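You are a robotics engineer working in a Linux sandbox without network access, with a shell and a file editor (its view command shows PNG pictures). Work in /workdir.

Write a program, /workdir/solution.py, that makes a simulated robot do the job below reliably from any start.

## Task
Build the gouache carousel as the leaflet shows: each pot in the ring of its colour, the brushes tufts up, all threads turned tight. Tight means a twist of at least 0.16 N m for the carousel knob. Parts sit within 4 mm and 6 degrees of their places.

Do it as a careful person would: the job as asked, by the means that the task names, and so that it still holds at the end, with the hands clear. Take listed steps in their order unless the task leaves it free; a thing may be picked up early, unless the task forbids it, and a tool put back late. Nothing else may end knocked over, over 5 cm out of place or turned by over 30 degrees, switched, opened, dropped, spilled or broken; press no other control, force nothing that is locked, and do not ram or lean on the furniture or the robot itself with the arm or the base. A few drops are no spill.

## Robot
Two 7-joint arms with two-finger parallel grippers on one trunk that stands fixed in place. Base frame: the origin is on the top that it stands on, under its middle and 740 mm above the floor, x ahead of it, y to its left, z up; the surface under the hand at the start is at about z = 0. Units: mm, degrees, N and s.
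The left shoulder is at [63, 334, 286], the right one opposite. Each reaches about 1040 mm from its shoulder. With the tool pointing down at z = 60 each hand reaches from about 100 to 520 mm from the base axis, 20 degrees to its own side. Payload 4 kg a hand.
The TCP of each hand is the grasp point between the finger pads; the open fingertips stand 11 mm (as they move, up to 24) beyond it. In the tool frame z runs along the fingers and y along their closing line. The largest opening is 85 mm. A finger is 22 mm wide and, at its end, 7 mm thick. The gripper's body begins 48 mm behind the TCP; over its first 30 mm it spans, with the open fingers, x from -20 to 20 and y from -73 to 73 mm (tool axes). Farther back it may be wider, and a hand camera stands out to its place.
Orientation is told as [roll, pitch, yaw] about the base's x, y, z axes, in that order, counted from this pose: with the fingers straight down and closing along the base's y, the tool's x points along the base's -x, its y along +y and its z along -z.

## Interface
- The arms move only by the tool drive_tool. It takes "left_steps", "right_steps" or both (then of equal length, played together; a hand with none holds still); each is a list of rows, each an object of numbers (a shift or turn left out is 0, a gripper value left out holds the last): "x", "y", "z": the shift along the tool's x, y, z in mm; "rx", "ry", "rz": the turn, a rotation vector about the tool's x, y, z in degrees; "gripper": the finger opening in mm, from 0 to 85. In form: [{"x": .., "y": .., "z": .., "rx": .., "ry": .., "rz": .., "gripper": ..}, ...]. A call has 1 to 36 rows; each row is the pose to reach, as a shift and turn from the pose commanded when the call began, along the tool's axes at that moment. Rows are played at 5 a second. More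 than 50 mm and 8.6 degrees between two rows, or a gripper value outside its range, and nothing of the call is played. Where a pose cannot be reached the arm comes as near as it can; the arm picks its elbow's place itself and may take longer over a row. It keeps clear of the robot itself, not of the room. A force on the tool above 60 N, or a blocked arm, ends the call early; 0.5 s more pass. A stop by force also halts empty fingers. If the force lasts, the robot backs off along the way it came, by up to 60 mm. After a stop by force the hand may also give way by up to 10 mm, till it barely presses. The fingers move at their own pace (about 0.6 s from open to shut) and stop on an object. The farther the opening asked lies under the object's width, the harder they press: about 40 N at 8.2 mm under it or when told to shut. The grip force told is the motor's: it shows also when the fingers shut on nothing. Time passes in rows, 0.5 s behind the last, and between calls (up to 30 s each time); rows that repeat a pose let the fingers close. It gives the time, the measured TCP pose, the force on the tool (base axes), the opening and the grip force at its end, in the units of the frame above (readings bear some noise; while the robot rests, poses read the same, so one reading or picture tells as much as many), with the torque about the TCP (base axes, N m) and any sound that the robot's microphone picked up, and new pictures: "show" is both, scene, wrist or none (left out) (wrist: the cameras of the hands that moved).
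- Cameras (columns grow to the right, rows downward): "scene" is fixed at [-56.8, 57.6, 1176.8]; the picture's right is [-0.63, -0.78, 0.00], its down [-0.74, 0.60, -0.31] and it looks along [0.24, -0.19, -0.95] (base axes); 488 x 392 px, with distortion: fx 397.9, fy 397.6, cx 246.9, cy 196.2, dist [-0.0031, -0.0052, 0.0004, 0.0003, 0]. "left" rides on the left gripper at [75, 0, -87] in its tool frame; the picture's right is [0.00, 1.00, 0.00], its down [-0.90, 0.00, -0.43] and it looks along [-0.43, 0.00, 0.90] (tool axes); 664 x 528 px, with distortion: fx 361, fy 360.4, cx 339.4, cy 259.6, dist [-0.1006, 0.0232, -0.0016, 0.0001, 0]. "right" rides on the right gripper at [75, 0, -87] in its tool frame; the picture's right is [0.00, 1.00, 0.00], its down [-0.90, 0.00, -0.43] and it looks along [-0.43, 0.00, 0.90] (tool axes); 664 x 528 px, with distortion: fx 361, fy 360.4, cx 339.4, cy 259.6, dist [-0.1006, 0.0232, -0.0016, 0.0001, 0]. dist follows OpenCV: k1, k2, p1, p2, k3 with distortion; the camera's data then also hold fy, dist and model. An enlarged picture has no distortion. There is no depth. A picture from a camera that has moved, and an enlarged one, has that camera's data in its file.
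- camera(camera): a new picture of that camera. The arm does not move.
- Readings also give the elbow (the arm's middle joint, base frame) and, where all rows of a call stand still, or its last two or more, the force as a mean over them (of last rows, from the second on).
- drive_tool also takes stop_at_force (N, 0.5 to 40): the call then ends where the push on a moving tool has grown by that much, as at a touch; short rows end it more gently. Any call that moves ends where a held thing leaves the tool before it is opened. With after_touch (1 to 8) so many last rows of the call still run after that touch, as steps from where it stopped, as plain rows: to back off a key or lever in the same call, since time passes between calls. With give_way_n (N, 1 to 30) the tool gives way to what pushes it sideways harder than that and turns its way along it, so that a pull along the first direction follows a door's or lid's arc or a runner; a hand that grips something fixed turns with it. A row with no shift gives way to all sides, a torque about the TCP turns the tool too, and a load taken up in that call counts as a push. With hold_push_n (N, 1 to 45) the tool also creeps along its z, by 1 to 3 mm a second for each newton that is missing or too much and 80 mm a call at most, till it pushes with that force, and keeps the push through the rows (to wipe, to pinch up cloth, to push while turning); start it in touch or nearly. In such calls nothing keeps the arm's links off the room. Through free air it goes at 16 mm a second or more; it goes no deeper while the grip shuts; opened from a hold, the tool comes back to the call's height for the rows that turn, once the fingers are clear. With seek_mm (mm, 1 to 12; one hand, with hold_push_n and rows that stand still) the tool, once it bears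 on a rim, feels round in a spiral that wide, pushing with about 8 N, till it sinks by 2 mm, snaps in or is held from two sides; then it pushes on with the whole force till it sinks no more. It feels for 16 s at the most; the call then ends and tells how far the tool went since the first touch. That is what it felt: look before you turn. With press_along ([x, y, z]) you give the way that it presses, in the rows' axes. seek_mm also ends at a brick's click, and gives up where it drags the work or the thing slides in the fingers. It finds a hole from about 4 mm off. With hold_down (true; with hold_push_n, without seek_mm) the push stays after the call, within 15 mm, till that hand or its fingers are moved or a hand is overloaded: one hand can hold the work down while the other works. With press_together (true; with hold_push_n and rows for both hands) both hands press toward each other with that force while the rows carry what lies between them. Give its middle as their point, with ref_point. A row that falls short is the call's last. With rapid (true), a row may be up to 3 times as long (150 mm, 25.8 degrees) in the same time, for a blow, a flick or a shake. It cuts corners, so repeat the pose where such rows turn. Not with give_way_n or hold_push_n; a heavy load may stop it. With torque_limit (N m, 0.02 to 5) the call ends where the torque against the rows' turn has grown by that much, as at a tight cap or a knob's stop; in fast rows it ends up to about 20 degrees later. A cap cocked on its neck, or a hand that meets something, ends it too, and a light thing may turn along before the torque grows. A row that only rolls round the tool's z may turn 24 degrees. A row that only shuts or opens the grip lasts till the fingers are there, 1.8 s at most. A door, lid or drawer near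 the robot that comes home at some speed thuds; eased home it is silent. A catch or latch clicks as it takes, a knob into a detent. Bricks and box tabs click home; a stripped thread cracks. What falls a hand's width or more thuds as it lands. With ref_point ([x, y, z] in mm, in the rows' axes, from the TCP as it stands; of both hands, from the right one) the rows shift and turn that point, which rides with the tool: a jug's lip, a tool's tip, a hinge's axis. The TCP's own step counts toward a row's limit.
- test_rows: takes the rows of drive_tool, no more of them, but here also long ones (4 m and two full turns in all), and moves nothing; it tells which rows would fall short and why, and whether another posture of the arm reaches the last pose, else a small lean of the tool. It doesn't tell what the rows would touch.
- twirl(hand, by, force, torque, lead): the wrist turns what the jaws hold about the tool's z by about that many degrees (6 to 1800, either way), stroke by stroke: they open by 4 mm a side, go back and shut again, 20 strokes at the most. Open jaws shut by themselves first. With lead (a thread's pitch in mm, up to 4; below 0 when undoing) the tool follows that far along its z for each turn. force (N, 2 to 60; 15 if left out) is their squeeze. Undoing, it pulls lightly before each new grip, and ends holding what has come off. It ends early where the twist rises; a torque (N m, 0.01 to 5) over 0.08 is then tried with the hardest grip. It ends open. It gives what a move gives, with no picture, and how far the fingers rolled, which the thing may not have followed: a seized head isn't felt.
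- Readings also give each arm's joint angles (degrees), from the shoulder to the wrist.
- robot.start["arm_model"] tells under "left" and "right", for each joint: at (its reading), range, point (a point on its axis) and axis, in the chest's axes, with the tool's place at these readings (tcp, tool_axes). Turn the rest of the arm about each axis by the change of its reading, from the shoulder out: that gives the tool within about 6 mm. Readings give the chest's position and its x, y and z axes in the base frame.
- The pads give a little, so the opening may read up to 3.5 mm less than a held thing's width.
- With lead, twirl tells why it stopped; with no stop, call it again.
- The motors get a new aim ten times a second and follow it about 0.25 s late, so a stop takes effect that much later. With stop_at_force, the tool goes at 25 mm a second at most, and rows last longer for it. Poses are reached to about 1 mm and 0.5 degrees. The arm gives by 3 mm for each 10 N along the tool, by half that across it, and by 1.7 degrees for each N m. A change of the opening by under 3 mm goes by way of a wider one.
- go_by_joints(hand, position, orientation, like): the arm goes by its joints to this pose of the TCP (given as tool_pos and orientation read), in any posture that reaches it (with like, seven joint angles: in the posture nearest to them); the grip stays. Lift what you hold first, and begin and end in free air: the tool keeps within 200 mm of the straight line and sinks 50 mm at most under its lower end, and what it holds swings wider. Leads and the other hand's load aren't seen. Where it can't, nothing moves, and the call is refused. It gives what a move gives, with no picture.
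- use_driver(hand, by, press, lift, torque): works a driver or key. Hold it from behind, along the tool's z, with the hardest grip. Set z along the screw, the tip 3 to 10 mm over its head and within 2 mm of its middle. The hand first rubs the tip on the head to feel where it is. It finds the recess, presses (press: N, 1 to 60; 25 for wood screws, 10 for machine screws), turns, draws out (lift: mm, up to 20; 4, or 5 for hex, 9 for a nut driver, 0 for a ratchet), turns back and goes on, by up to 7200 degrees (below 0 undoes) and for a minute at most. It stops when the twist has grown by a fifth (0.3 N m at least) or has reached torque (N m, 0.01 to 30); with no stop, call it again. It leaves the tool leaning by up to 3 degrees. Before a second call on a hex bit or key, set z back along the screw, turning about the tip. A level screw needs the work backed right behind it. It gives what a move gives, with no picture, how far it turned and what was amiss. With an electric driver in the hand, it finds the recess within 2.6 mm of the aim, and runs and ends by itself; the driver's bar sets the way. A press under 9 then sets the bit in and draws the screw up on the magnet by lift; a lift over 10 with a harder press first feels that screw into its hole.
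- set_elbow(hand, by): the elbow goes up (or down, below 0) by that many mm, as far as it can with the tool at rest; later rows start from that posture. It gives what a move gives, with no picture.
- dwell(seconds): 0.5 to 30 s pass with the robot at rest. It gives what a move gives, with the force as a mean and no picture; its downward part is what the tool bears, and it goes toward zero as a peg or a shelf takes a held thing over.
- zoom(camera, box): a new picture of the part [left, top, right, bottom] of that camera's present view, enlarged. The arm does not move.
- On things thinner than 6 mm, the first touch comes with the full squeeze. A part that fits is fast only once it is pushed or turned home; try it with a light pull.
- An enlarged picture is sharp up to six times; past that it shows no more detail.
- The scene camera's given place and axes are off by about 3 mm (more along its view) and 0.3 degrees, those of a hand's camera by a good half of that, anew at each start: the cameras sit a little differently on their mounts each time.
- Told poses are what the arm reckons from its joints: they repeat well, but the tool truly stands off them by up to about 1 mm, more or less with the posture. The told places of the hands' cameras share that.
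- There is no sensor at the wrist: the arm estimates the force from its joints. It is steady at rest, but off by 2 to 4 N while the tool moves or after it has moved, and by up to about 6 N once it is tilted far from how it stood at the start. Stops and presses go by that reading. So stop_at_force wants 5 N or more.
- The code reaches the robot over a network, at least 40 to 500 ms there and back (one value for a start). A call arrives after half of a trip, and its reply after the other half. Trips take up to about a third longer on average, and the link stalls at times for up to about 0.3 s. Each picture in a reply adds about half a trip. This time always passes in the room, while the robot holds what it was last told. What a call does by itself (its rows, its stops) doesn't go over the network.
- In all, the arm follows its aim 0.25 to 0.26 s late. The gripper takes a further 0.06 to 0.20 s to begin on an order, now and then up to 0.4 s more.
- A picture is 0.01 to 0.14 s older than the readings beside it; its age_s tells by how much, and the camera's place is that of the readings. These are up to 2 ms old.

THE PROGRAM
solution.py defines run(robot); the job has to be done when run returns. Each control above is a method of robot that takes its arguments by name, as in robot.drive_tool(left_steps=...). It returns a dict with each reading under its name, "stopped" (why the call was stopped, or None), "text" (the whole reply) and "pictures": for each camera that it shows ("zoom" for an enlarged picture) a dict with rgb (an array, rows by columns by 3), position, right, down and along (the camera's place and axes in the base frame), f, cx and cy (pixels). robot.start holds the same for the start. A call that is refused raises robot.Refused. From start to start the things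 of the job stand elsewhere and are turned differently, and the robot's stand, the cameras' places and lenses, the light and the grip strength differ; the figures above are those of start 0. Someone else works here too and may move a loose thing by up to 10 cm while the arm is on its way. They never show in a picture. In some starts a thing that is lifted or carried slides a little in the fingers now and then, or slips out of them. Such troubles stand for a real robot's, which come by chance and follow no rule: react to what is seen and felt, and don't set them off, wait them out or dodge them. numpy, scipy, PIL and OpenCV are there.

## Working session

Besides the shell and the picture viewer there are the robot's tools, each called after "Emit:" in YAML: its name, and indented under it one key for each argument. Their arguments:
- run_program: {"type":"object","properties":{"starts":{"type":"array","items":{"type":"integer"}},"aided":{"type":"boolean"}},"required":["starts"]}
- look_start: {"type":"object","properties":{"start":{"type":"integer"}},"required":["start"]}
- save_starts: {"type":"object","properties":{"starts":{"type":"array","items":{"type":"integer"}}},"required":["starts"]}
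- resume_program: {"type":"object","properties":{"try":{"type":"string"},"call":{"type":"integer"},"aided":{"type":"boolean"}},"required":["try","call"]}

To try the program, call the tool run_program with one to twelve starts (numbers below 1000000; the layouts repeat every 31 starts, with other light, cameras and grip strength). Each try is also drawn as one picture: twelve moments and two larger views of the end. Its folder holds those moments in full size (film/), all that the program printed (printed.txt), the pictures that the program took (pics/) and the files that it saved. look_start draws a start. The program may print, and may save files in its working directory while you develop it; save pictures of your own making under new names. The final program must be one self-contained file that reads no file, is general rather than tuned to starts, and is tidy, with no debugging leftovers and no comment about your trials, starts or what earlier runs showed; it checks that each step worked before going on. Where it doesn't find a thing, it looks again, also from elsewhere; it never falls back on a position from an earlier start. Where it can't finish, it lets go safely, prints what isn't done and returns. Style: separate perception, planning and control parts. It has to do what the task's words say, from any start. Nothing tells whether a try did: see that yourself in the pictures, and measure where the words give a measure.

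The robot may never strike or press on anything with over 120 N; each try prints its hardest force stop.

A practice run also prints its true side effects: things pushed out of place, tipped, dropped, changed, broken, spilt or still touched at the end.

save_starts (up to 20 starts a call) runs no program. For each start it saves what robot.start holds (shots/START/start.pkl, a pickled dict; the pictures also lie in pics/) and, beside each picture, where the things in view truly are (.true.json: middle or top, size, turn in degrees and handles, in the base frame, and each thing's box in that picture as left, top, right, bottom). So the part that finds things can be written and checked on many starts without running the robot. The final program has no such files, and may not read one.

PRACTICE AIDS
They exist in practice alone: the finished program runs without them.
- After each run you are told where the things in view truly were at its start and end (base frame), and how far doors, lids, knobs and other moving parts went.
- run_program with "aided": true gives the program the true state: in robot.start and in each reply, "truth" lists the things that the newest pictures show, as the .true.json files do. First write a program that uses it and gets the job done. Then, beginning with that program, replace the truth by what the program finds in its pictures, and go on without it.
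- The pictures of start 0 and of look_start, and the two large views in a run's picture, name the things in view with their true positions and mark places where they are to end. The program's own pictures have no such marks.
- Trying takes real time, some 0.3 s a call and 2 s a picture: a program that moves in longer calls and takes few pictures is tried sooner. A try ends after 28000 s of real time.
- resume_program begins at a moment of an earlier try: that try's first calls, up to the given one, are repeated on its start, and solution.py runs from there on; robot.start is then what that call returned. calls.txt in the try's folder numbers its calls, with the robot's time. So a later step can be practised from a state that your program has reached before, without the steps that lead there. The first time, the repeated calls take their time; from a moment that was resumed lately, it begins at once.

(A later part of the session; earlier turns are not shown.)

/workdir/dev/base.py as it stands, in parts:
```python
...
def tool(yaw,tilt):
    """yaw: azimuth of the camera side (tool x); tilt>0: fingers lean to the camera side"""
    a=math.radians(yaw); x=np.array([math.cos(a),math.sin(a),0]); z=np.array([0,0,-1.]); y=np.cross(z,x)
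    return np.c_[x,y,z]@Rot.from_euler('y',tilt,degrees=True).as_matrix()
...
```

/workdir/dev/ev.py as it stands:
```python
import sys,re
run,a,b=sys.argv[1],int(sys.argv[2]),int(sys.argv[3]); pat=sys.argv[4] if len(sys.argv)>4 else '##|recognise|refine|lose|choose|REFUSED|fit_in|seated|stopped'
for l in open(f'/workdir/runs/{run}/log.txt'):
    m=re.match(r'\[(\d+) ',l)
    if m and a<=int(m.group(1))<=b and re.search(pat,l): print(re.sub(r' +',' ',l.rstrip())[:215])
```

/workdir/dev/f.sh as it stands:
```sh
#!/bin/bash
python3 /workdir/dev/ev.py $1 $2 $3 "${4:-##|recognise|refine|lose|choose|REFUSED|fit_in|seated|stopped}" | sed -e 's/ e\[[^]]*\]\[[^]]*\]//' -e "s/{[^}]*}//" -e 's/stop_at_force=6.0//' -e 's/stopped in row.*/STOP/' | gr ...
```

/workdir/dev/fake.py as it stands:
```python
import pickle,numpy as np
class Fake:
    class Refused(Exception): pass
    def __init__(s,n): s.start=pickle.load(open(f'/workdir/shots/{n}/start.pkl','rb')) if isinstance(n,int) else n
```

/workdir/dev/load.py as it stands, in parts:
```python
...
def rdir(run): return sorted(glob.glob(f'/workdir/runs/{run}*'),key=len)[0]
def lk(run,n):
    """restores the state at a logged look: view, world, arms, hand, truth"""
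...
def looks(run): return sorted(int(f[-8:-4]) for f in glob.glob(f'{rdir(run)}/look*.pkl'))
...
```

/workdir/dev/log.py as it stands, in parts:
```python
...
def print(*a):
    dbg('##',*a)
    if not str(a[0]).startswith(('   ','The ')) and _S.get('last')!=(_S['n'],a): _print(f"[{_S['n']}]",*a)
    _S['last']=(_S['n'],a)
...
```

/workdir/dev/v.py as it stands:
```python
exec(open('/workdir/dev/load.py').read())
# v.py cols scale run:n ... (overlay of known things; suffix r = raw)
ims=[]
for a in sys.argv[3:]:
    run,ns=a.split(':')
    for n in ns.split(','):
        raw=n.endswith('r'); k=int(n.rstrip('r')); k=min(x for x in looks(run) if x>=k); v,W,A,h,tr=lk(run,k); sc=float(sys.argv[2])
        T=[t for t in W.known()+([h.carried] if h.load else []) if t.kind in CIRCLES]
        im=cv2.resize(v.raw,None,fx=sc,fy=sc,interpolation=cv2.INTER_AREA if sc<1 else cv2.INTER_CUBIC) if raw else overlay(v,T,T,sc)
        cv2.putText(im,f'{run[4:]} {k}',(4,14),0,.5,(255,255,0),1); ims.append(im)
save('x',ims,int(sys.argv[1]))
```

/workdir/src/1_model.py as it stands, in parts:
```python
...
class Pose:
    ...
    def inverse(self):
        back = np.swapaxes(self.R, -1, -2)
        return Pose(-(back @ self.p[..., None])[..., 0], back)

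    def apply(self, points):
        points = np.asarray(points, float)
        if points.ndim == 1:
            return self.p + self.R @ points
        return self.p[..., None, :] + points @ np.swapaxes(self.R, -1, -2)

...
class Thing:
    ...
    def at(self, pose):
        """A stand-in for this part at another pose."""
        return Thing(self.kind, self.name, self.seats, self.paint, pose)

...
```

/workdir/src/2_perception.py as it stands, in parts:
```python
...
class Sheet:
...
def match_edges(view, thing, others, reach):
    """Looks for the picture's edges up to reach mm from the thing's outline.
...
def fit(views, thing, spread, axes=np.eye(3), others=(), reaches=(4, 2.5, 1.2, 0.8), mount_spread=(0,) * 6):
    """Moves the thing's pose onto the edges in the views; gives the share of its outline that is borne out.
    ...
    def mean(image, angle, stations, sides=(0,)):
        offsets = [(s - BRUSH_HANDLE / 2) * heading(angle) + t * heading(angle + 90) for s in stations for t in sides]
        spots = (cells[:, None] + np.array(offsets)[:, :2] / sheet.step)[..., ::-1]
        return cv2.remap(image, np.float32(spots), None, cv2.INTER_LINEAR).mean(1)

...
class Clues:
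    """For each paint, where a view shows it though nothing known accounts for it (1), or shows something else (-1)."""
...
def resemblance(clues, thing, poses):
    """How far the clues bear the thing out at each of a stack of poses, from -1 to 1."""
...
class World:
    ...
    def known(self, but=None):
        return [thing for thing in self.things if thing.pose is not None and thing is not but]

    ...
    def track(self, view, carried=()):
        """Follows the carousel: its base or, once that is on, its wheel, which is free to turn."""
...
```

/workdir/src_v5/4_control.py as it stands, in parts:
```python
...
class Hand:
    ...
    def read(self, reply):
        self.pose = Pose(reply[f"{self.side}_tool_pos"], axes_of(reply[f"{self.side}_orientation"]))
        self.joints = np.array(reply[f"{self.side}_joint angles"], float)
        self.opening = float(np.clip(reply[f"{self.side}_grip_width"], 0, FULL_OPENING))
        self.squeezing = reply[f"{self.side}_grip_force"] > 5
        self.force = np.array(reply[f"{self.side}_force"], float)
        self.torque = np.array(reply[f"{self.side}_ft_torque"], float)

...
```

Emit:
run_program:
  starts: [11,23,8,16]
  aided: true

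```text
start 11: the program ran to its end; ended at 2068 s after 787 calls; force stops 0; side effects: none; picture: runs/022_start11/film.png
truly, at the start (base frame, mm): bearing ring middle [125.0, 23.0, 5.0], turned 171.0 degrees; paint wheel middle [517.0, 266.0, 25.0], turned -94.0 degrees; small lemon gouache pot middle [440.0, -420.0, 20.0], turned 96.0 degrees; small gold gouache pot middle [317.0, -302.0, 20.0], turned -34.0 degrees; small orange gouache pot middle [258.0, -296.0, 20.0], turned 105.0 degrees; small scarlet gouache pot middle [212.0, -229.0, 20.0], turned 174.0 degrees; small rose gouache pot middle [575.0, -569.0, 20.0], turned -175.0 degrees; small violet gouache pot middle [148.0, -139.0, 20.0], turned 123.0 degrees; small cobalt gouache pot middle [228.0, -409.0, 20.0], turned 1.0 degrees; small turquoise gouache pot middle [299.0, -429.0, 20.0], turned -80.0 degrees; small green gouache pot middle [207.0, -84.0, 20.0], turned 95.0 degrees; small umber gouache pot middle [339.0, -544.0, 20.0], turned 17.0 degrees; small black gouache pot middle [222.0, -578.0, 20.0], turned 8.0 degrees; small white gouache pot middle [467.0, -184.0, 20.0], turned -74.0 degrees; rinsing cup middle [485.0, -257.0, 20.0], turned -90.0 degrees; rinsing cup middle [48.0, -175.0, 20.0], turned 174.0 degrees
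truly, at the end (base frame, mm): paint wheel middle [334.0, -115.0, 49.0], turned -10.0 degrees; small lemon gouache pot middle [354.0, -10.0, 50.0], turned 142.0 degrees; small gold gouache pot middle [403.0, -34.0, 50.0], turned -17.0 degrees; small orange gouache pot middle [435.0, -79.0, 50.0], turned 111.0 degrees; small scarlet gouache pot middle [439.0, -133.0, 50.0], turned -132.0 degrees; small rose gouache pot middle [415.0, -184.0, 50.0], turned 56.0 degrees; small violet gouache pot middle [370.0, -215.0, 50.0], turned 151.0 degrees; small cobalt gouache pot middle [315.0, -219.0, 50.0], turned -48.0 degrees; small turquoise gouache pot middle [266.0, -195.0, 50.0], turned -35.0 degrees; small green gouache pot middle [235.0, -150.0, 50.0], turned 124.0 degrees; small umber gouache pot middle [230.0, -95.0, 50.0], turned 109.0 degrees; small black gouache pot middle [253.0, -46.0, 50.0], turned 118.0 degrees; small white gouache pot middle [299.0, -14.0, 50.0], turned -34.0 degrees; rinsing cup middle [287.0, -137.0, 50.0], turned -85.0 degrees; rinsing cup middle [371.0, -151.0, 50.0], turned 69.0 degrees; gouache brush middle [384.0, -64.0, 47.0], turned -147.0 degrees
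[52] DROP bearing ring at [ 328. -113.  125.]
[55] Trouble: the bearing ring slipped out of the fingers
[207] Trouble: the rinsing cup is not where it was
[231] DROP rinsing cup at [ 376. -152.  120.]
[234] Trouble: the rinsing cup slipped out of the fingers
[363] DROP cobalt pot at [ 323. -232.  120.]
[366] Trouble: the cobalt pot slipped out of the fingers
[418] Trouble: the violet pot stopped 7.3 mm short of its place
[439] DROP rose pot at [ 424. -184.  122.]
[442] Trouble: the rose pot slipped out of the fingers
[461] Trouble: the fingers met something on their way to the rose pot
[478] Trouble: the fingers met something on their way to the rose pot
[608] DROP brush at [347. -55. 182.]
[611] Trouble: the brush slipped out of the fingers
[637] DROP brush at [343. -49. 180.]
[640] Trouble: the brush slipped out of the fingers
[678] Trouble: the brush is not where it was
[701] Trouble: the brush is caught on something
[749] Going on without the brush: there is no way to bring the brush to its place
[762] Going on without the brush: there is no way to bring the brush to its place
[777] Going on without the brush: there is no way to bring the brush to its place
[787] Not done: the brush is not in its place
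calls 787 t 2067.9 cpu 711

start 23: the program ran to its end; ended at 1845 s after 773 calls; force stops 0; side effects: none; picture: runs/022_start23/film.png
truly, at the start (base frame, mm): bearing ring middle [62.0, 212.0, 5.0], turned 125.0 degrees; paint wheel middle [506.0, 304.0, 25.0], turned -67.0 degrees; small lemon gouache pot middle [279.0, -317.0, 20.0], turned 80.0 degrees; small gold gouache pot middle [104.0, -104.0, 20.0], turned 97.0 degrees; small orange gouache pot middle [452.0, -343.0, 20.0], turned 19.0 degrees; small scarlet gouache pot middle [566.0, -387.0, 20.0], turned 148.0 degrees; small rose gouache pot middle [164.0, -151.0, 20.0], turned -45.0 degrees; small violet gouache pot middle [371.0, -142.0, 20.0], turned 59.0 degrees; small cobalt gouache pot middle [229.0, -459.0, 20.0], turned 160.0 degrees; small turquoise gouache pot middle [451.0, -44.0, 20.0], turned 127.0 degrees; small green gouache pot middle [277.0, -240.0, 20.0], turned 17.0 degrees; small umber gouache pot middle [213.0, 42.0, 20.0], turned -77.0 degrees; small black gouache pot middle [179.0, -34.0, 20.0], turned -52.0 degrees; small white gouache pot middle [387.0, -456.0, 20.0], turned 148.0 degrees; rinsing cup middle [368.0, -238.0, 20.0], turned -9.0 degrees; rinsing cup middle [292.0, -153.0, 20.0], turned -12.0 degrees
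truly, at the end (base frame, mm): paint wheel middle [335.0, -15.0, 49.0], turned 6.0 degrees; small lemon gouache pot middle [323.0, 90.0, 50.0], turned 112.0 degrees; small gold gouache pot middle [378.0, 81.0, 50.0], turned 140.0 degrees; small orange gouache pot middle [421.0, 48.0, 50.0], turned 61.0 degrees; small scarlet gouache pot middle [441.0, -3.0, 50.0], turned 70.0 degrees; small rose gouache pot middle [432.0, -57.0, 50.0], turned -34.0 degrees; small violet gouache pot middle [399.0, -101.0, 50.0], turned 89.0 degrees; small cobalt gouache pot middle [347.0, -120.0, 50.0], turned -118.0 degrees; small turquoise gouache pot middle [293.0, -113.0, 50.0], turned 121.0 degrees; small green gouache pot middle [249.0, -79.0, 50.0], turned -13.0 degrees; small umber gouache pot middle [230.0, -28.0, 50.0], turned -105.0 degrees; small black gouache pot middle [239.0, 27.0, 50.0], turned -1.0 degrees; small white gouache pot middle [273.0, 70.0, 50.0], turned -131.0 degrees; rinsing cup middle [381.0, -40.0, 50.0], turned 4.0 degrees; rinsing cup middle [296.0, -49.0, 50.0], turned 1.0 degrees; gouache brush middle [368.0, 33.0, 119.0], turned -28.0 degrees
[50] DROP bearing ring at [330.  -8. 124.]
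[53] Trouble: the bearing ring slipped out of the fingers
[187] DROP knob at [339. -19. 146.]
[190] Trouble: the knob slipped out of the fingers
[579] DROP brush at [331.  43. 183.]
[584] Trouble: the brush was not seen clearly in the hand
[632] DROP brush at [367.  35. 181.]
[635] Trouble: the brush slipped out of the fingers
[664] Trouble: the brush was not seen clearly in the hand
[684] Trouble: the brush is not where it was
[707] DROP brush at [371.  35. 192.]
[710] Trouble: the brush slipped out of the fingers
calls 773 t 1845.2 cpu 163

start 8: the program ran to its end; ended at 1482 s after 642 calls; force stops 0; side effects: none; picture: runs/022_start8/film.png
truly, at the start (base frame, mm): bearing ring middle [178.0, -167.0, 5.0], turned -176.0 degrees; paint wheel middle [479.0, 217.0, 25.0], turned -14.0 degrees; small lemon gouache pot middle [224.0, -301.0, 20.0], turned -162.0 degrees; small gold gouache pot middle [201.0, -368.0, 20.0], turned 51.0 degrees; small orange gouache pot middle [365.0, -539.0, 20.0], turned 153.0 degrees; small scarlet gouache pot middle [447.0, -429.0, 20.0], turned -105.0 degrees; small rose gouache pot middle [256.0, -460.0, 20.0], turned 127.0 degrees; small violet gouache pot middle [189.0, 16.0, 20.0], turned -25.0 degrees; small cobalt gouache pot middle [418.0, -201.0, 20.0], turned 15.0 degrees; small turquoise gouache pot middle [179.0, -486.0, 20.0], turned 10.0 degrees; small green gouache pot middle [311.0, -257.0, 20.0], turned 172.0 degrees; small umber gouache pot middle [465.0, -38.0, 20.0], turned 144.0 degrees; small black gouache pot middle [166.0, -106.0, 20.0], turned -179.0 degrees; small white gouache pot middle [428.0, -332.0, 20.0], turned 46.0 degrees; rinsing cup middle [481.0, -183.0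, 20.0], turned -71.0 degrees; rinsing cup middle [478.0, -496.0, 20.0], turned 136.0 degrees
truly, at the end (base frame, mm): paint wheel middle [336.0, -65.0, 49.0], turned 1.0 degrees; small lemon gouache pot middle [333.0, 40.0, 50.0], turned -129.0 degrees; small gold gouache pot middle [386.0, 27.0, 50.0], turned 122.0 degrees; small orange gouache pot middle [427.0, -10.0, 50.0], turned -126.0 degrees; small scarlet gouache pot middle [442.0, -63.0, 50.0], turned -51.0 degrees; small rose gouache pot middle [429.0, -116.0, 50.0], turned -172.0 degrees; small violet gouache pot middle [391.0, -156.0, 50.0], turned -14.0 degrees; small cobalt gouache pot middle [341.0, -178.0, 54.0], turned 22.0 degrees; small turquoise gouache pot middle [285.0, -157.0, 50.0], turned 102.0 degrees; small green gouache pot middle [246.0, -121.0, 50.0], turned 141.0 degrees; small umber gouache pot middle [229.0, -68.0, 50.0], turned 162.0 degrees; small black gouache pot middle [243.0, -15.0, 50.0], turned -140.0 degrees; small white gouache pot middle [281.0, 25.0, 50.0], turned 106.0 degrees; rinsing cup middle [380.0, -94.0, 50.0], turned -99.0 degrees; rinsing cup middle [294.0, -95.0, 50.0], turned -152.0 degrees; gouache brush middle [372.0, -19.0, 119.0], turned -51.0 degrees
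[85] Trouble: the wheel is not where it was
[129] DROP knob at [336. -67. 146.]
[132] Trouble: the knob slipped out of the fingers
[235] DROP rinsing cup at [ 384. -103.  121.]
[238] Trouble: the rinsing cup slipped out of the fingers
[513] DROP brush at [333.  -7. 182.]
[518] Trouble: the brush was not seen clearly in the hand
[547] DROP brush at [334.  -6. 181.]
[552] Trouble: the brush was not seen clearly in the hand
calls 642 t 1482.1 cpu 117

start 16: the program ran to its end; ended at 1585 s after 701 calls; force stops 0; side effects: none; picture: runs/022_start16/film.png
truly, at the start (base frame, mm): bearing ring middle [174.0, 186.0, 5.0], turned 126.0 degrees; paint wheel middle [470.0, 487.0, 25.0], turned -89.0 degrees; small lemon gouache pot middle [461.0, 51.0, 20.0], turned 86.0 degrees; small gold gouache pot middle [413.0, -28.0, 20.0], turned 107.0 degrees; small orange gouache pot middle [294.0, -141.0, 20.0], turned 73.0 degrees; small scarlet gouache pot middle [408.0, -405.0, 20.0], turned -118.0 degrees; small rose gouache pot middle [405.0, -119.0, 20.0], turned -141.0 degrees; small violet gouache pot middle [488.0, -344.0, 20.0], turned 92.0 degrees; small cobalt gouache pot middle [100.0, -184.0, 20.0], turned 141.0 degrees; small turquoise gouache pot middle [230.0, -213.0, 20.0], turned 20.0 degrees; small green gouache pot middle [432.0, -177.0, 20.0], turned -171.0 degrees; small umber gouache pot middle [448.0, 227.0, 20.0], turned 83.0 degrees; small black gouache pot middle [117.0, -102.0, 20.0], turned 21.0 degrees; small white gouache pot middle [188.0, 89.0, 20.0], turned 26.0 degrees; rinsing cup middle [286.0, -69.0, 20.0], turned -86.0 degrees; rinsing cup middle [355.0, -212.0, 20.0], turned 37.0 degrees
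truly, at the end (base frame, mm): paint wheel middle [335.0, 85.0, 49.0], turned 2.0 degrees; small lemon gouache pot middle [331.0, 191.0, 50.0], turned 99.0 degrees; small gold gouache pot middle [384.0, 178.0, 50.0], turned 106.0 degrees; small orange gouache pot middle [425.0, 142.0, 50.0], turned 81.0 degrees; small scarlet gouache pot middle [442.0, 89.0, 50.0], turned -56.0 degrees; small rose gouache pot middle [429.0, 36.0, 50.0], turned -111.0 degrees; small violet gouache pot middle [392.0, -4.0, 50.0], turned 143.0 degrees; small cobalt gouache pot middle [339.0, -22.0, 50.0], turned 133.0 degrees; small turquoise gouache pot middle [285.0, -10.0, 50.0], turned 30.0 degrees; small green gouache pot middle [246.0, 29.0, 50.0], turned -131.0 degrees; small umber gouache pot middle [229.0, 82.0, 50.0], turned 93.0 degrees; small black gouache pot middle [242.0, 134.0, 50.0], turned 41.0 degrees; small white gouache pot middle [278.0, 175.0, 50.0], turned 27.0 degrees; rinsing cup middle [294.0, 54.0, 50.0], turned -84.0 degrees; rinsing cup middle [379.0, 57.0, 50.0], turned 175.0 degrees; gouache brush middle [294.0, 126.0, 119.0], turned 24.0 degrees
[146] DROP knob at [343.  75. 146.]
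[149] Trouble: the knob slipped out of the fingers
[169] Trouble: the knob slipped out of the fingers
[246] DROP rinsing cup at [377.  52. 120.]
[249] Trouble: the rinsing cup slipped out of the fingers
[578] DROP brush at [371. 130. 181.]
[584] Trouble: the brush met something on the way to its place
[610] Trouble: the brush is not where it was
[652] DROP brush at [295. 129. 183.]
[655] Trouble: the brush slipped out of the fingers
calls 701 t 1584.8 cpu 162
```

```bash
cd /workdir; grep -n -i "cobalt" runs/022_start8/log.txt | cut -c1-200; tail -3 runs/022_start8/log.txt | cut -c1-200
```

```text
517:[359 903s] ## The left hand takes the cobalt pot to: cobalt
528:[367 919s]    lose cobalt pot [ 418.25 -201.47   20.  ] pick
545:[378 936s]    looks_seated cobalt pot True sup 0.86 d [-0.1  -0.11 -1.46]
938:[639 1471s]    looks_seated cobalt pot True sup 0.44 d [ 0.02  0.17 -1.57]
[641 1477s] go_by l -> [440.3, 328.4, 330.2] e[ 0.3 -0.4  0.1][0.1 0.2 0.2] F [-1.6, 3.0, 0.3] Tz -0.15 w 85.1 0.0   
[642 1482s] go_by r -> [193.4, 172.9, 329.6] e[ 0.1  0.1 -0.4][-0.2  0.1 -0.2] F [2.6, -0.6, -0.2] Tz 0.15 w 85.1 0.0   
[642 1482s] ## The carousel is built.
```

View /workdir/runs/022_start8/film.png

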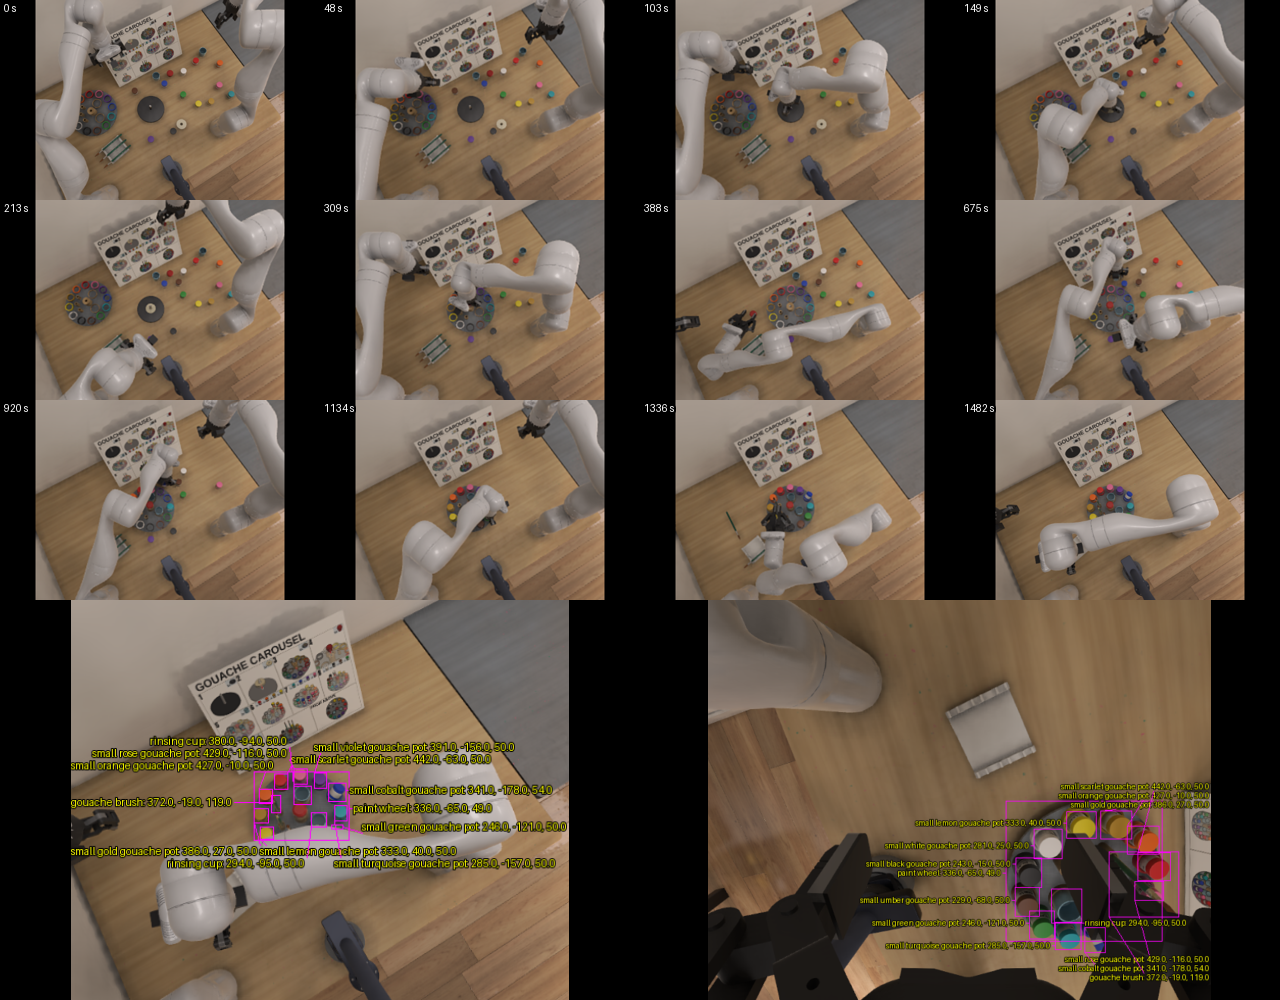

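```bash
cd /workdir && cat > /tmp/q.py <<'EOF'
exec(open('/workdir/dev/load.py').read())
run='022_start8'; last=None
for n in looks(run):
    if n<365: continue
    d=pickle.load(open(f'{rdir(run)}/look{n:04d}.pkl','rb'))
    t=[x for x in d['truth'] if 'cobalt' in x['name']]
    if t and (t[0]['centre'],t[0].get('tilt'))!=last: last=(t[0]['centre'],t[0].get('tilt')); print(n,last)
EOF
python3 /tmp/q.py; bash dev/f.sh 022_start8 372 400 . 200; grep seated runs/022_start8/log.txt | tail -24 | cut -c1-120
```

```text
365 ([418.0, -201.0, 20.0], 0)
371 ([336.0, -171.0, 120.0], 0)
373 ([335.0, -172.0, 76.0], 1)
378 ([337.0, -172.0, 50.0], 0)
419 ([338.0, -172.0, 50.0], 0)
500 ([339.0, -172.0, 50.0], 0)
526 ([338.0, -172.0, 50.0], 0)
558 ([340.0, -178.0, 54.0], 47)
586 ([341.0, -178.0, 54.0], 47)
[372 928s] drive l 10x stop_at_force=12.0 -> [335.3, -172.0, 101.5] F [1.2, -0.7, 0.5] Tz 0.09 w 33.3 37.0
[373 928s] drive l 1x show=wrist -> [335.4, -172.1, 101.5] F [1.3, -0.7, 0.5] Tz 0.09 w 33.3 37.3
[373 928s] fit_in_hand sure True d [ 0.04 -0.05 -0.18] rot [ 0.02 -0.15 0. ] hold [-1.24 -0.04 46.21]
[373 928s] track base [335.91 -65.82 -0.12] wheel yaw -0.19 axis [0.09 0.14]
[374 930s] drive l 3x stop_at_force=12.0 -> [336.1, -172.6, 92.0] F [0.3, 1.7, 0.3] Tz -0.02 w 33.3 37.2
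[375 932s] drive l 9x  -> [336.4, -172.1, 76.8] F [-1.4, 0.7, 1.5] Tz 0.11 w 33.3 37.2
[376 933s] drive l 2x -> [336.4, -172.2, 76.8] F [-1.7, 0.7, 1.7] Tz 0.12 w 41.6 0.1
[377 935s] drive l 6x -> [335.4, -172.2, 147.0] F [-0.2, 2.0, -1.5] Tz 0.04 w 41.6 0.0
[378 936s] drive l 1x show=wrist -> [335.5, -172.2, 146.8] F [-0.4, 2.0, -1.5] Tz 0.04 w 41.6 0.0
[378 936s] track base [335.82 -66.21 -0.16] wheel yaw 0.34 axis [0.03 0.09]
[378 936s] looks_seated cobalt pot True sup 0.86 d [-0.1 -0.11 -1.46]
[378 936s] choose cost 8 lean 0/0 opening 47.0
[378 936s] ## The left hand takes the violet pot to: violet
[379 938s] drive l 2x -> [335.5, -172.2, 146.8] F [-0.4, 2.2, -1.6] Tz 0.06 w 47.5 0.0
[380 940s] go_by l -> [189.6, 14.6, 150.6] F [-0.1, 0.9, 0.0] Tz 0.04 w 47.5 0.0
[381 941s] drive l 1x show=wrist -> [189.6, 14.6, 150.6] F [0.1, 1.1, -0.5] Tz 0.06 w 47.5 0.0
[381 941s] refine [189.42 14.74 0. ] truth [[189.0, 16.0, 20.0]] mid [189.42 14.74 20. ]
[382 943s] drive l 4x -> [189.7, 14.8, 81.5] F [-0.8, -1.4, 0.1] Tz 0.02 w 47.5 0.0
[383 944s] drive l 1x show=wrist -> [189.7, 14.7, 81.8] F [-0.6, -1.0, 0.3] Tz 0.06 w 47.5 0.2
[383 944s] refine [189.45 15.12 0. ] truth [[189.0, 16.0, 20.0]] mid [189.45 15.12 20. ]
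[384 946s] drive l 9x  -> [189.6, 14.9, 45.8] F [-0.7, 0.5, 0.9] Tz 0.09 w 47.5 0.2
[385 948s] drive l 3x -> [189.6, 15.1, 45.9] F [-0.4, 0.4, 1.0] Tz 0.09 w 33.3 36.9
[385 948s] lose violet pot [189.45 15.12 20. ] pick
[386 950s] drive l 5x stop_at_force=20.0 -> [190.0, 14.9, 65.2] F [-0.6, 0.1, 1.1] Tz 0.07 w 33.3 37.2
[387 951s] drive l 5x -> [188.9, 15.2, 150.6] F [-0.2, 0.1, 0.1] Tz 0.02 w 33.3 37.1
[388 952s] go_by l -> [164.2, -55.3, 149.2] F [0.2, 0.1, 0.6] Tz 0.0 w 33.3 37.5
[389 954s] go_by l -> [215.6, -187.5, 148.0] F [-1.4, 1.3, 0.3] Tz 0.06 w 33.3 37.4
[390 956s] go_by l -> [348.9, -236.2, 147.0] F [-0.1, -0.3, -0.6] Tz 0.09 w 33.3 37.3
[391 958s] go_by l -> [389.4, -157.6, 146.3] F [-1.5, -0.7, 0.3] Tz 0.11 w 33.3 37.2
[392 959s] drive l 1x show=wrist -> [389.4, -157.5, 145.9] F [-1.3, -0.5, 0.0] Tz 0.15 w 33.3 37.1
[392 959s] fit_in_hand sure True d [-0.93 -0. 1.17] rot [-0.01 -0.59 -0. ] hold [-1.28 -0. 47.07]
[392 959s] track base [335.96 -65.88 -0.06] wheel yaw 0.34 axis [0.06 0.07]
[393 962s] drive l 10x stop_at_force=12.0 -> [390.3, -158.0, 101.9] F [-0.2, -0.4, 0.4] Tz 0.19 w 33.3 37.6
[394 962s] drive l 1x show=wrist -> [390.2, -158.1, 102.3] F [-0.5, -0.4, 0.1] Tz 0.17 w 33.3 36.9
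[394 962s] fit_in_hand sure True d [-0.09 0.01 -0.02] rot [-0.01 -0.18 -0. ] hold [-1.38 0.01 47.05]
[394 962s] track base [335.9 -66.09 -0.07] wheel yaw 0.33 axis [0.02 0.11]
[395 964s] drive l 3x stop_at_force=12.0 -> [389.4, -157.4, 93.4] F [-0.5, -0.2, 0.5] Tz 0.02 w 33.3 37.0
[396 966s] drive l 10x  -> [389.3, -157.9, 76.5] F [-1.4, 1.2, 1.0] Tz 0.06 w 33.3 37.4
[397 968s] drive l 2x -> [390.3, -158.5, 76.5] F [-0.7, -0.5, 0.7] Tz -0.01 w 41.6 0.0
[398 969s] drive l 6x -> [389.8, -157.7, 147.0] F [0.3, 0.0, 1.7] Tz -0.01 w 41.6 0.1
[399 970s] drive l 1x show=wrist -> [389.7, -157.7, 146.6] F [0.2, 0.2, 2.1] Tz -0.01 w 41.6 0.2
[399 970s] track base [335.83 -66.38 -0.12] wheel yaw 0.56 axis [0.06 0.11]
[399 970s] looks_seated violet pot True sup 0.84 d [-0.12 -0.38 -0.91]
[399 970s] choose cost 17 lean 12/12 opening 47.0
[399 970s] ## The right hand takes the rose pot to: rose
[400 972s] drive r 2x -> [428.0, -426.4, 330.1] F [0.1, 0.9, 0.7] Tz 0.01 w 47.5 0.1
[500 1143s]    looks_seated green pot True sup 0.92 d [ 0.42 -0.03 -1.32]
[586 1350s]    looks_seated brush True sup 0.86 d [-0.46  0.22 -2.12]
[607 1401s]    looks_seated brush True sup 0.87 d [ 0.86 -0.86 -1.99]
[630 1456s]    looks_seated brush True sup 0.90 d [ 2.78 -2.74 -2.81]
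[635 1465s]    looks_seated rinsing cup True sup 0.98 d [-0.18  0.09 -1.75]
[635 1465s]    looks_seated rinsing cup True sup 0.93 d [ 0.41 -0.44 -0.29]
[635 1465s]    looks_seated scarlet pot False sup 0.00 d [0. 0. 0.]
[639 1471s]    looks_seated scarlet pot True sup 0.94 d [ 0.55 -0.11 -2.55]
[639 1471s]    looks_seated orange pot True sup 0.68 d [0.1  0.16 0.05]
[639 1471s]    looks_seated gold pot True sup 0.89 d [ 0.16 -0.06 -1.28]
[639 1471s]    looks_seated lemon pot True sup 0.90 d [ 0.19 -0.1  -1.41]
[639 1471s]    looks_seated turquoise pot True sup 0.83 d [ 0.08  0.17 -1.91]
[639 1471s]    looks_seated cobalt pot True sup 0.44 d [ 0.02  0.17 -1.57]
[639 1471s]    looks_seated violet pot True sup 0.91 d [ 0.16 -0.63  1.87]
[639 1471s]    looks_seated rose pot False sup 0.00 d [0. 0. 0.]
[639 1471s]    looks_seated rose pot True sup 0.93 d [ 0.35 -0.16 -0.5 ]
[639 1471s]    looks_seated white pot True sup 0.76 d [ 0.19  0.03 -0.75]
[639 1471s]    looks_seated black pot True sup 0.93 d [-0.05 -0.26 -1.63]
[639 1471s]    looks_seated umber pot True sup 0.83 d [-0.12 -0.09 -0.16]
[639 1471s]    looks_seated green pot True sup 0.88 d [ 0.25 -0.39 -0.82]
[639 1471s]    looks_seated brush True sup 0.78 d [ 3.22  2.   -0.32]
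[639 1471s]    looks_seated brush False sup 0.20 d [-0.09 -0.54  0.28]
[639 1471s]    looks_seated brush True sup 0.77 d [ 0.46 -0.71 -0.05]
[639 1471s]    looks_seated brush True sup 0.86 d [ 1.07  2.71 -1.62]
```

```bash
cd /workdir && bash dev/f.sh 022_start8 526 560 . 190; OMP_NUM_THREADS=1 python3 dev/v.py 2 1 022_start8:558r,639
```

```text
[526 1213s] drive r 1x show=wrist -> [347.1, 249.5, 89.0] F [-1.4, -0.6, -0.9] Tz 0.0 w 7.9 37.5
[526 1213s] fit_in_hand sure True d [-1.03 1.51 2.51] rot [-0.16 0.02 0.34] hold [152.71 1.51 93.85]
[527 1216s] drive r 9x stop_at_force=12.0 -> [346.7, 250.8, 49.7] F [-0.5, 0.9, 1.3] Tz 0.08 w 7.9 37.9
[528 1216s] drive r 1x show=wrist -> [346.8, 250.8, 49.9] F [-0.8, 0.8, 1.3] Tz 0.05 w 7.9 38.4
[528 1216s] fit_in_hand sure True d [-0.62 0.35 3.47] rot [-0.06 -0.01 0.13] hold [152.09 1.87 97.33]
[529 1218s] drive r 3x stop_at_force=12.0 -> [346.0, 250.0, 44.1] F [1.6, -1.7, 0.6] Tz 0.1 w 7.6 37.7
[530 1220s] drive r 6x  -> [346.6, 250.4, 34.7] F [1.1, -2.4, -0.8] Tz 0.15 w 7.9 37.3
[531 1221s] drive r 2x -> [346.4, 250.4, 34.9] F [0.2, -1.8, 0.0] Tz 0.04 w 15.5 0.1
[532 1223s] drive r 6x -> [346.0, 250.5, 94.7] F [-0.7, 0.1, 0.8] Tz -0.12 w 15.5 0.2
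[533 1224s] drive l 2x -> [427.6, 427.1, 330.2] F [0.5, 1.6, 0.6] Tz 0.03 w 85.1 0.0
[534 1226s] drive r 2x -> [345.9, 250.5, 94.7] F [-1.5, 0.3, 0.8] Tz -0.1 w 85.1 0.1
[535 1228s] go_by r -> [310.2, -23.1, 270.1] F [-0.2, 0.3, -0.8] Tz 0.15 w 85.1 0.1
[536 1229s] drive r 1x show=wrist -> [310.4, -22.3, 270.0] F [-0.5, 0.1, -0.3] Tz 0.22 w 85.1 0.1
[536 1229s] track base [336.12 -65.33 0.13] wheel yaw 1.23 axis [-0.01 -0.07]
[536 1229s] choose cost 49 lean 20/70 opening 22.0
[536 1229s] ## The right hand takes the brush to: tube 0
[537 1235s] drive r 2x -> [310.4, -22.4, 270.0] F [0.3, 0.6, -0.4] Tz 0.15 w 22.4 0.0 cpu4.5
[538 1244s] go_by r -> [278.2, 230.6, 139.8] F [-0.9, 1.8, 1.9] Tz 0.19 w 22.4 0.0
[539 1244s] drive r 1x show=wrist -> [278.3, 230.6, 139.7] F [-0.7, 0.9, 2.0] Tz 0.18 w 22.4 0.1
[539 1244s] refine [292.38 138.49 16. ] truth [] mid [276.05 227. 16. ]
[540 1246s] drive r 4x -> [274.5, 230.9, 70.1] F [-1.0, -0.9, 2.6] Tz 0.17 w 22.4 0.0
[541 1247s] drive r 1x show=wrist -> [274.6, 231.0, 70.4] F [-0.3, -1.0, 2.6] Tz 0.09 w 22.4 0.0
[541 1247s] refine [293.26 133.91 16. ] truth [] mid [276.66 222.36 16. ]
[542 1249s] drive r 9x  -> [276.1, 227.0, 35.0] F [-0.1, 0.1, 2.0] Tz 0.31 w 22.4 0.1
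[543 1251s] drive r 3x -> [276.0, 227.1, 34.9] F [0.3, -0.1, 1.8] Tz 0.27 w 8.9 37.6
[543 1251s] lose brush [276.66 222.36 16. ] pick
[544 1252s] drive r 5x stop_at_force=20.0 -> [275.8, 226.8, 54.7] F [-0.5, -0.2, 0.8] Tz 0.11 w 8.9 37.5
[545 1254s] drive r 5x -> [275.8, 227.2, 139.4] F [-0.8, -0.3, 0.9] Tz 0.05 w 8.9 37.5
[546 1262s] go_by r -> [367.5, 49.8, 185.5] F [-1.1, -2.2, -0.8] Tz 0.19 w 8.9 37.7
[547 1265s] go_by r -> [318.2, 3.4, 186.3] F [-2.2, -1.0, 1.0] Tz 0.08 w 8.9 37.8
[547 1265s] ## DROP brush at [334. -6. 181.]
[548 1266s] drive r 3x -> [318.1, 2.9, 186.2] F [-0.5, -3.2, 1.4] Tz 0.21 w 14.9 0.0
[549 1268s] drive r 3x -> [318.1, 2.9, 186.2] F [-0.3, -3.3, 1.5] Tz 0.29 w 7.9 37.9
[550 1269s] go_by r -> [317.4, 2.3, 187.1] F [-1.3, -2.9, 0.5] Tz 0.32 w 7.9 37.7
[551 1269s] go_by r -> [318.1, 2.0, 187.0] F [-2.0, -2.3, 2.6] Tz 0.35 w 7.9 37.8
[552 1270s] drive r 1x show=wrist -> [318.1, 2.0, 187.1] F [-1.9, -2.1, 2.8] Tz 0.31 w 7.9 37.6
[552 1270s] fit_in_hand sure False d [-45.11 0. 16.42] rot [0. 0. 0.] hold [-127.7 0. 66.59]
[552 1270s] ## Trouble: the brush was not seen clearly in the hand
[553 1272s] drive r 8x stop_at_force=20.0 -> [318.3, 2.4, 221.9] F [0.2, -3.0, 1.4] Tz 0.25 w 7.6 37.8
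[554 1275s] drive r 8x stop_at_force=20.0 -> [318.3, 2.3, 257.2] F [-1.3, -3.4, 1.9] Tz 0.41 w 7.6 37.9
[555 1277s] drive r 9x stop_at_force=20.0 -> [318.5, 2.8, 292.1] F [-2.8, -4.3, 1.0] Tz 0.51 w 7.6 37.8
[556 1280s] drive r 9x stop_at_force=20.0 -> [318.2, 2.6, 327.2] F [-1.6, -3.4, -0.2] Tz 0.49 w 7.6 37.5
[557 1289s] go_by r -> [387.8, -349.7, 90.4] F [-0.6, 3.2, 3.5] Tz 0.16 w 7.6 37.7
[558 1290s] drive r 1x show=wrist -> [387.8, -349.6, 90.4] F [-0.5, 3.0, 3.3] Tz 0.17 w 7.6 37.9
[558 1290s] fit_in_hand sure True d [1.66 0.5 5.11] rot [-0.03 0.1 -0.08] hold [-126.04 0.5 71.7 ]
[559 1293s] drive r 9x stop_at_force=12.0 -> [387.9, -350.6, 53.4] F [1.3, 0.6, 3.0] Tz 0.17 w 7.6 38.2
[560 1294s] drive r 1x show=wrist -> [388.0, -350.6, 53.6] F [2.1, 0.6, 2.7] Tz 0.17 w 7.6 38.0
[560 1294s] fit_in_hand sure False d [-46.95 0.08 17.18] rot [0. 0. 0.] hold [-173. 0.58 88.88]
```

View /workdir/view/x.png

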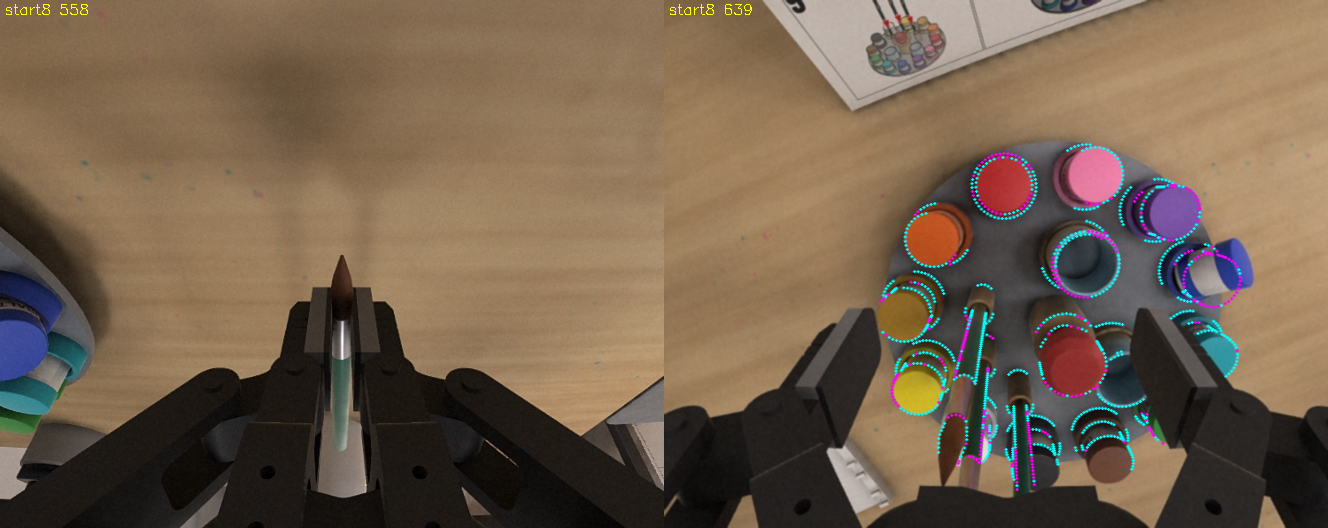

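```bash
cd /workdir && cat > dev/t52.py <<'EOF'
exec(open('/workdir/dev/load.py').read())
import re
out=[]
for run in sys.argv[2:]:
    ns=sorted({int(m[1]) for m in re.finditer(r'\[(\d+) \d+s\]\s+looks_seated',open(f'{rdir(run)}/log.txt').read())})
    for n in ns[-3:]+ns[:-3:3]:
        try: v,W,A,h,tr=lk(run,n)
        except FileNotFoundError: continue
        if W.wheel.seat:
            with contextlib.suppress(Trouble): W.track(v)
        for th in W.parts:
            if th.seat is None or th.kind not in('pot','cup'): continue
            if n not in ns[-3:] and np.linalg.norm((th.pose.p-v.tool.p)[:2])>40: continue
            g=th.at(th.pose); oth=W.known(but=th)
            sup=fit([v],g,[.7,.7,3,1,1,0],others=oth,reaches=(3,2,2,1.2,.8))
            if sup==0: continue
            pts,_,o,c=match_edges(v,g,oth,0.8); top=g.pose.inverse().apply(pts)[:,2]>38
            ts=np.mean((c*(np.abs(o)<1))[top]) if top.any() else 0
            res=resemblance([Clues(v,W,th)],th,g.pose)
            out.append((run,n,th.name,sup,ts,int(top.sum()),len(pts),float(res)))
pickle.dump(out,open(sys.argv[1],'wb'))
EOF
export OMP_NUM_THREADS=1; R=$(ls runs | grep -E '^(016|017|022)_' ); A=$(echo "$R" | awk 'NR%2'); B=$(echo "$R" | awk 'NR%2==0'); (timeout 560 python3 dev/t52.py /tmp/a.pkl $A & timeout 560 python3 dev/t52.py /tmp/b.pkl $B; wait) 2>&1 | tail -5
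python3 - <<'EOF'
import pickle,numpy as np
o=pickle.load(open('/tmp/a.pkl','rb'))+pickle.load(open('/tmp/b.pkl','rb'))
a=np.array([x[3:] for x in o]); print(len(a)); np.set_printoptions(precision=2,suppress=True)
for i,n in enumerate(['sup','top','ntop','n','res']): print(n,np.percentile(a[:,i],[0,1,2,5,10,25,50,90]))
print([x for x in o if x[0]=='022_start8' and 'cobalt' in x[2]])
for x in sorted(o,key=lambda x:x[3])[:25]: print(x[:3],np.array(x[3:]))
EOF
```

```text
857
sup [0.34 0.52 0.56 0.62 0.69 0.77 0.87 0.95]
top [0.   0.39 0.58 0.71 0.79 0.87 0.93 0.98]
ntop [ 0.    2.56  5.    8.   13.   23.   24.   50.4 ]
n [12.   15.   17.12 24.   26.   36.   55.   73.  ]
res [-0.22 -0.04 -0.03 -0.01  0.    0.07  0.13  0.25]
[('022_start8', 630, 'cobalt pot', np.float32(0.36467505), np.float32(0.1033556), 23, 76, -0.13379671082423214), ('022_start8', 635, 'cobalt pot', np.float32(0.41405678), np.float32(0.31672907), 26, 56, -0.13016085208756592), ('022_start8', 639, 'cobalt pot', np.float32(0.34327218), np.float32(0.22096741), 24, 56, -0.21954794310410386), ('022_start8', 378, 'cobalt pot', np.float32(0.8559181), np.float32(0.8897078), 26, 55, 0.2560013055251187)]
('022_start8', 639, 'cobalt pot') [ 0.34  0.22 24.   56.   -0.22]
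('022_start8', 630, 'cobalt pot') [ 0.36  0.1  23.   76.   -0.13]
('022_start8', 635, 'cobalt pot') [ 0.41  0.32 26.   56.   -0.13]
('022_start11', 781, 'umber pot') [ 0.49  0.46 26.   40.    0.07]
('017_start17', 603, 'turquoise pot') [ 0.51  0.82 24.   71.    0.03]
('022_start11', 785, 'white pot') [ 0.51  0.97  6.   18.   -0.01]
('017_start19', 608, 'turquoise pot') [ 0.52  0.9  24.   71.    0.02]
('017_start17', 603, 'violet pot') [ 0.52  0.69 25.   56.    0.06]
('017_start17', 601, 'turquoise pot') [ 0.52  0.79 25.   69.    0.13]
('017_start19', 604, 'cobalt pot') [ 0.52  0.76 26.   65.    0.11]
('016_start8', 514, 'rose pot') [ 0.53  0.58 12.   53.    0.1 ]
('017_start19', 608, 'rose pot') [ 0.53  0.91 25.   63.    0.09]
('022_start11', 781, 'white pot') [ 0.53  0.98  5.   46.   -0.02]
('017_start19', 604, 'turquoise pot') [ 0.54  0.83 24.   69.    0.12]
('017_start24', 530, 'rose pot') [ 0.54  0.84 25.   56.    0.11]
('016_start6', 543, 'cobalt pot') [ 0.54  0.88 25.   64.    0.12]
('016_start11', 498, 'gold pot') [ 0.54  0.45 13.   36.    0.01]
('017_start17', 601, 'cobalt pot') [ 0.56  0.65 26.   54.    0.11]
('017_start17', 601, 'violet pot') [ 0.56  0.56 25.   25.    0.16]
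('022_start11', 785, 'gold pot') [ 0.56  0.51 17.   48.    0.07]
('017_start19', 608, 'violet pot') [ 0.56  0.69 24.   56.    0.04]
('017_start17', 603, 'cobalt pot') [ 0.56  0.79 25.   58.    0.01]
('017_start20', 601, 'violet pot') [ 0.56  0.59 25.   25.    0.15]
('017_start17', 603, 'umber pot') [ 0.56  0.85 16.   48.   -0.03]
('016_start14', 527, 'orange pot') [ 0.57  0.93 26.   64.    0.22]
```

```bash
cd /workdir && bash dev/f.sh 022_start11 636 790 "##|recognise|choose|STOP|stopped" 190 | head -60; OMP_NUM_THREADS=1 python3 dev/v.py 3 0.66 022_start11:648r,695r,712r,715r,745r,783r
```

```text
[637 1500s] ## DROP brush at [343. -49. 180.]
[640 1504s] ## Trouble: the brush slipped out of the fingers
[646 1512s] recognise brush n1 at [331.68 -16.86 34.09] -> mid [388.54 -66.66 34.74] axis [ 0.76 -0.65 0.01] merit 1.20 lead 0.41 truth []
[648 1518s] recognise brush n2 at [388.54 -66.66 34.74] -> mid [385.29 -64.14 48.48] axis [ 0.76 -0.65 0.02] merit 0.97 lead 0.32 truth []
[651 1530s] recognise brush n3 at [385.29 -64.14 48.48] -> mid [385.52 -64.05 48.07] axis [ 0.77 -0.64 0.01] merit 0.90 lead 0.29 truth []
[651 1530s] choose cost 47 lean 25/65 opening 22.0
[651 1530s] ## The right hand takes the brush to: tube 0
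[672 1594s] choose cost 63 lean 39/60 opening 22.0
[672 1594s] ## The left hand takes the brush to: tube 1
[678 1622s] ## Trouble: the brush is not where it was
[685 1635s] recognise brush n1 at [ 288.83 -101.71 34.62] -> mid [ 281.74 -114.15 56.43] axis [-0.53 -0.63 0.57] merit 1.07 lead 0.10 truth []
[687 1641s] recognise brush n2 at [ 281.74 -114.15 56.43] -> mid [ 285.23 -108.82 69.79] axis [-0.57 -0.7 0.43] merit 0.89 lead 0.42 truth []
[691 1650s] recognise brush n3 at [ 285.23 -108.82 69.79] -> mid [ 285.33 -108.7 69.65] axis [-0.57 -0.7 0.43] merit 0.79 lead 0.34 truth []
[691 1650s] choose cost 49 lean 18/65 opening 22.0
[691 1650s] ## The right hand takes the brush to: tube 1
[701 1689s] ## Trouble: the brush is caught on something
[707 1699s] recognise brush n1 at [ 282.76 -106.81 34.47] -> mid [ 279.28 -114.39 57.16] axis [-0.54 -0.61 0.58] merit 1.11 lead 0.61 truth []
[710 1705s] recognise brush n2 at [ 279.28 -114.39 57.16] -> mid [ 283.39 -108.71 70.71] axis [-0.6 -0.68 0.41] merit 0.94 lead 0.50 truth []
[713 1712s] recognise brush n3 at [ 283.39 -108.71 70.71] -> mid [ 283.27 -108.91 69.81] axis [-0.6 -0.68 0.42] merit 0.80 lead 0.36 truth []
[713 1712s] choose cost 75 lean 9/65 opening 22.0
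[713 1712s] ## The left hand takes the brush to: tube 1
[741 1816s] recognise brush n1 at [403.1 -63.14 34.56] -> mid [394.32 -64.15 91. ] axis [ 0.03 0.02 -1. ] merit 0.00 lead 0.00 truth []
[743 1819s] recognise brush n1 at [320.07 -11.07 47.73] -> mid [396.74 -72.93 93.84] axis [0.02 0.04 1. ] merit 0.68 lead 0.16 truth []
[746 1827s] recognise brush n2 at [396.74 -72.93 93.84] -> mid [383.92 -64.84 42.59] axis [ 0.76 -0.65 -0.05] merit 0.79 lead 0.34 truth []
[749 1835s] recognise brush n3 at [383.92 -64.84 42.59] -> mid [383.51 -63.18 46.13] axis [ 0.77 -0.64 0. ] merit 0.74 lead 0.29 truth []
[749 1835s] ## Going on without the brush: there is no way to bring the brush to its place
[756 1907s] recognise brush n1 at [398.64 -63.56 34.51] -> mid [439.01 -27.67 88.05] axis [ 0.2 0.16 -0.97] merit 0.96 lead 0.96 truth []
[759 1915s] recognise brush n2 at [439.01 -27.67 88.05] -> mid [382.99 -62.65 47.7 ] axis [ 0.76 -0.65 -0.03] merit 0.78 lead 0.28 truth []
[762 1924s] recognise brush n3 at [382.99 -62.65 47.7 ] -> mid [383.35 -62.87 47.42] axis [ 0.76 -0.65 -0.01] merit 0.78 lead 0.29 truth []
[762 1924s] ## Going on without the brush: there is no way to bring the brush to its place
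[773 2001s] recognise brush n1 at [402.31 -62.37 34.39] -> mid [429.99 -32.77 94.88] axis [ 0.11 0.13 -0.98] merit 1.31 lead 1.31 truth []
[775 2005s] recognise brush n2 at [429.99 -32.77 94.88] -> mid [382.93 -62.84 48.15] axis [ 0.76 -0.65 -0.01] merit 0.80 lead 0.30 truth []
[777 2012s] recognise brush n3 at [382.93 -62.84 48.15] -> mid [384.94 -64.31 48.53] axis [ 0.76 -0.65 0. ] merit 0.79 lead 0.22 truth []
[777 2012s] ## Going on without the brush: there is no way to bring the brush to its place
[787 2068s] ## Not done: the brush is not in its place
```

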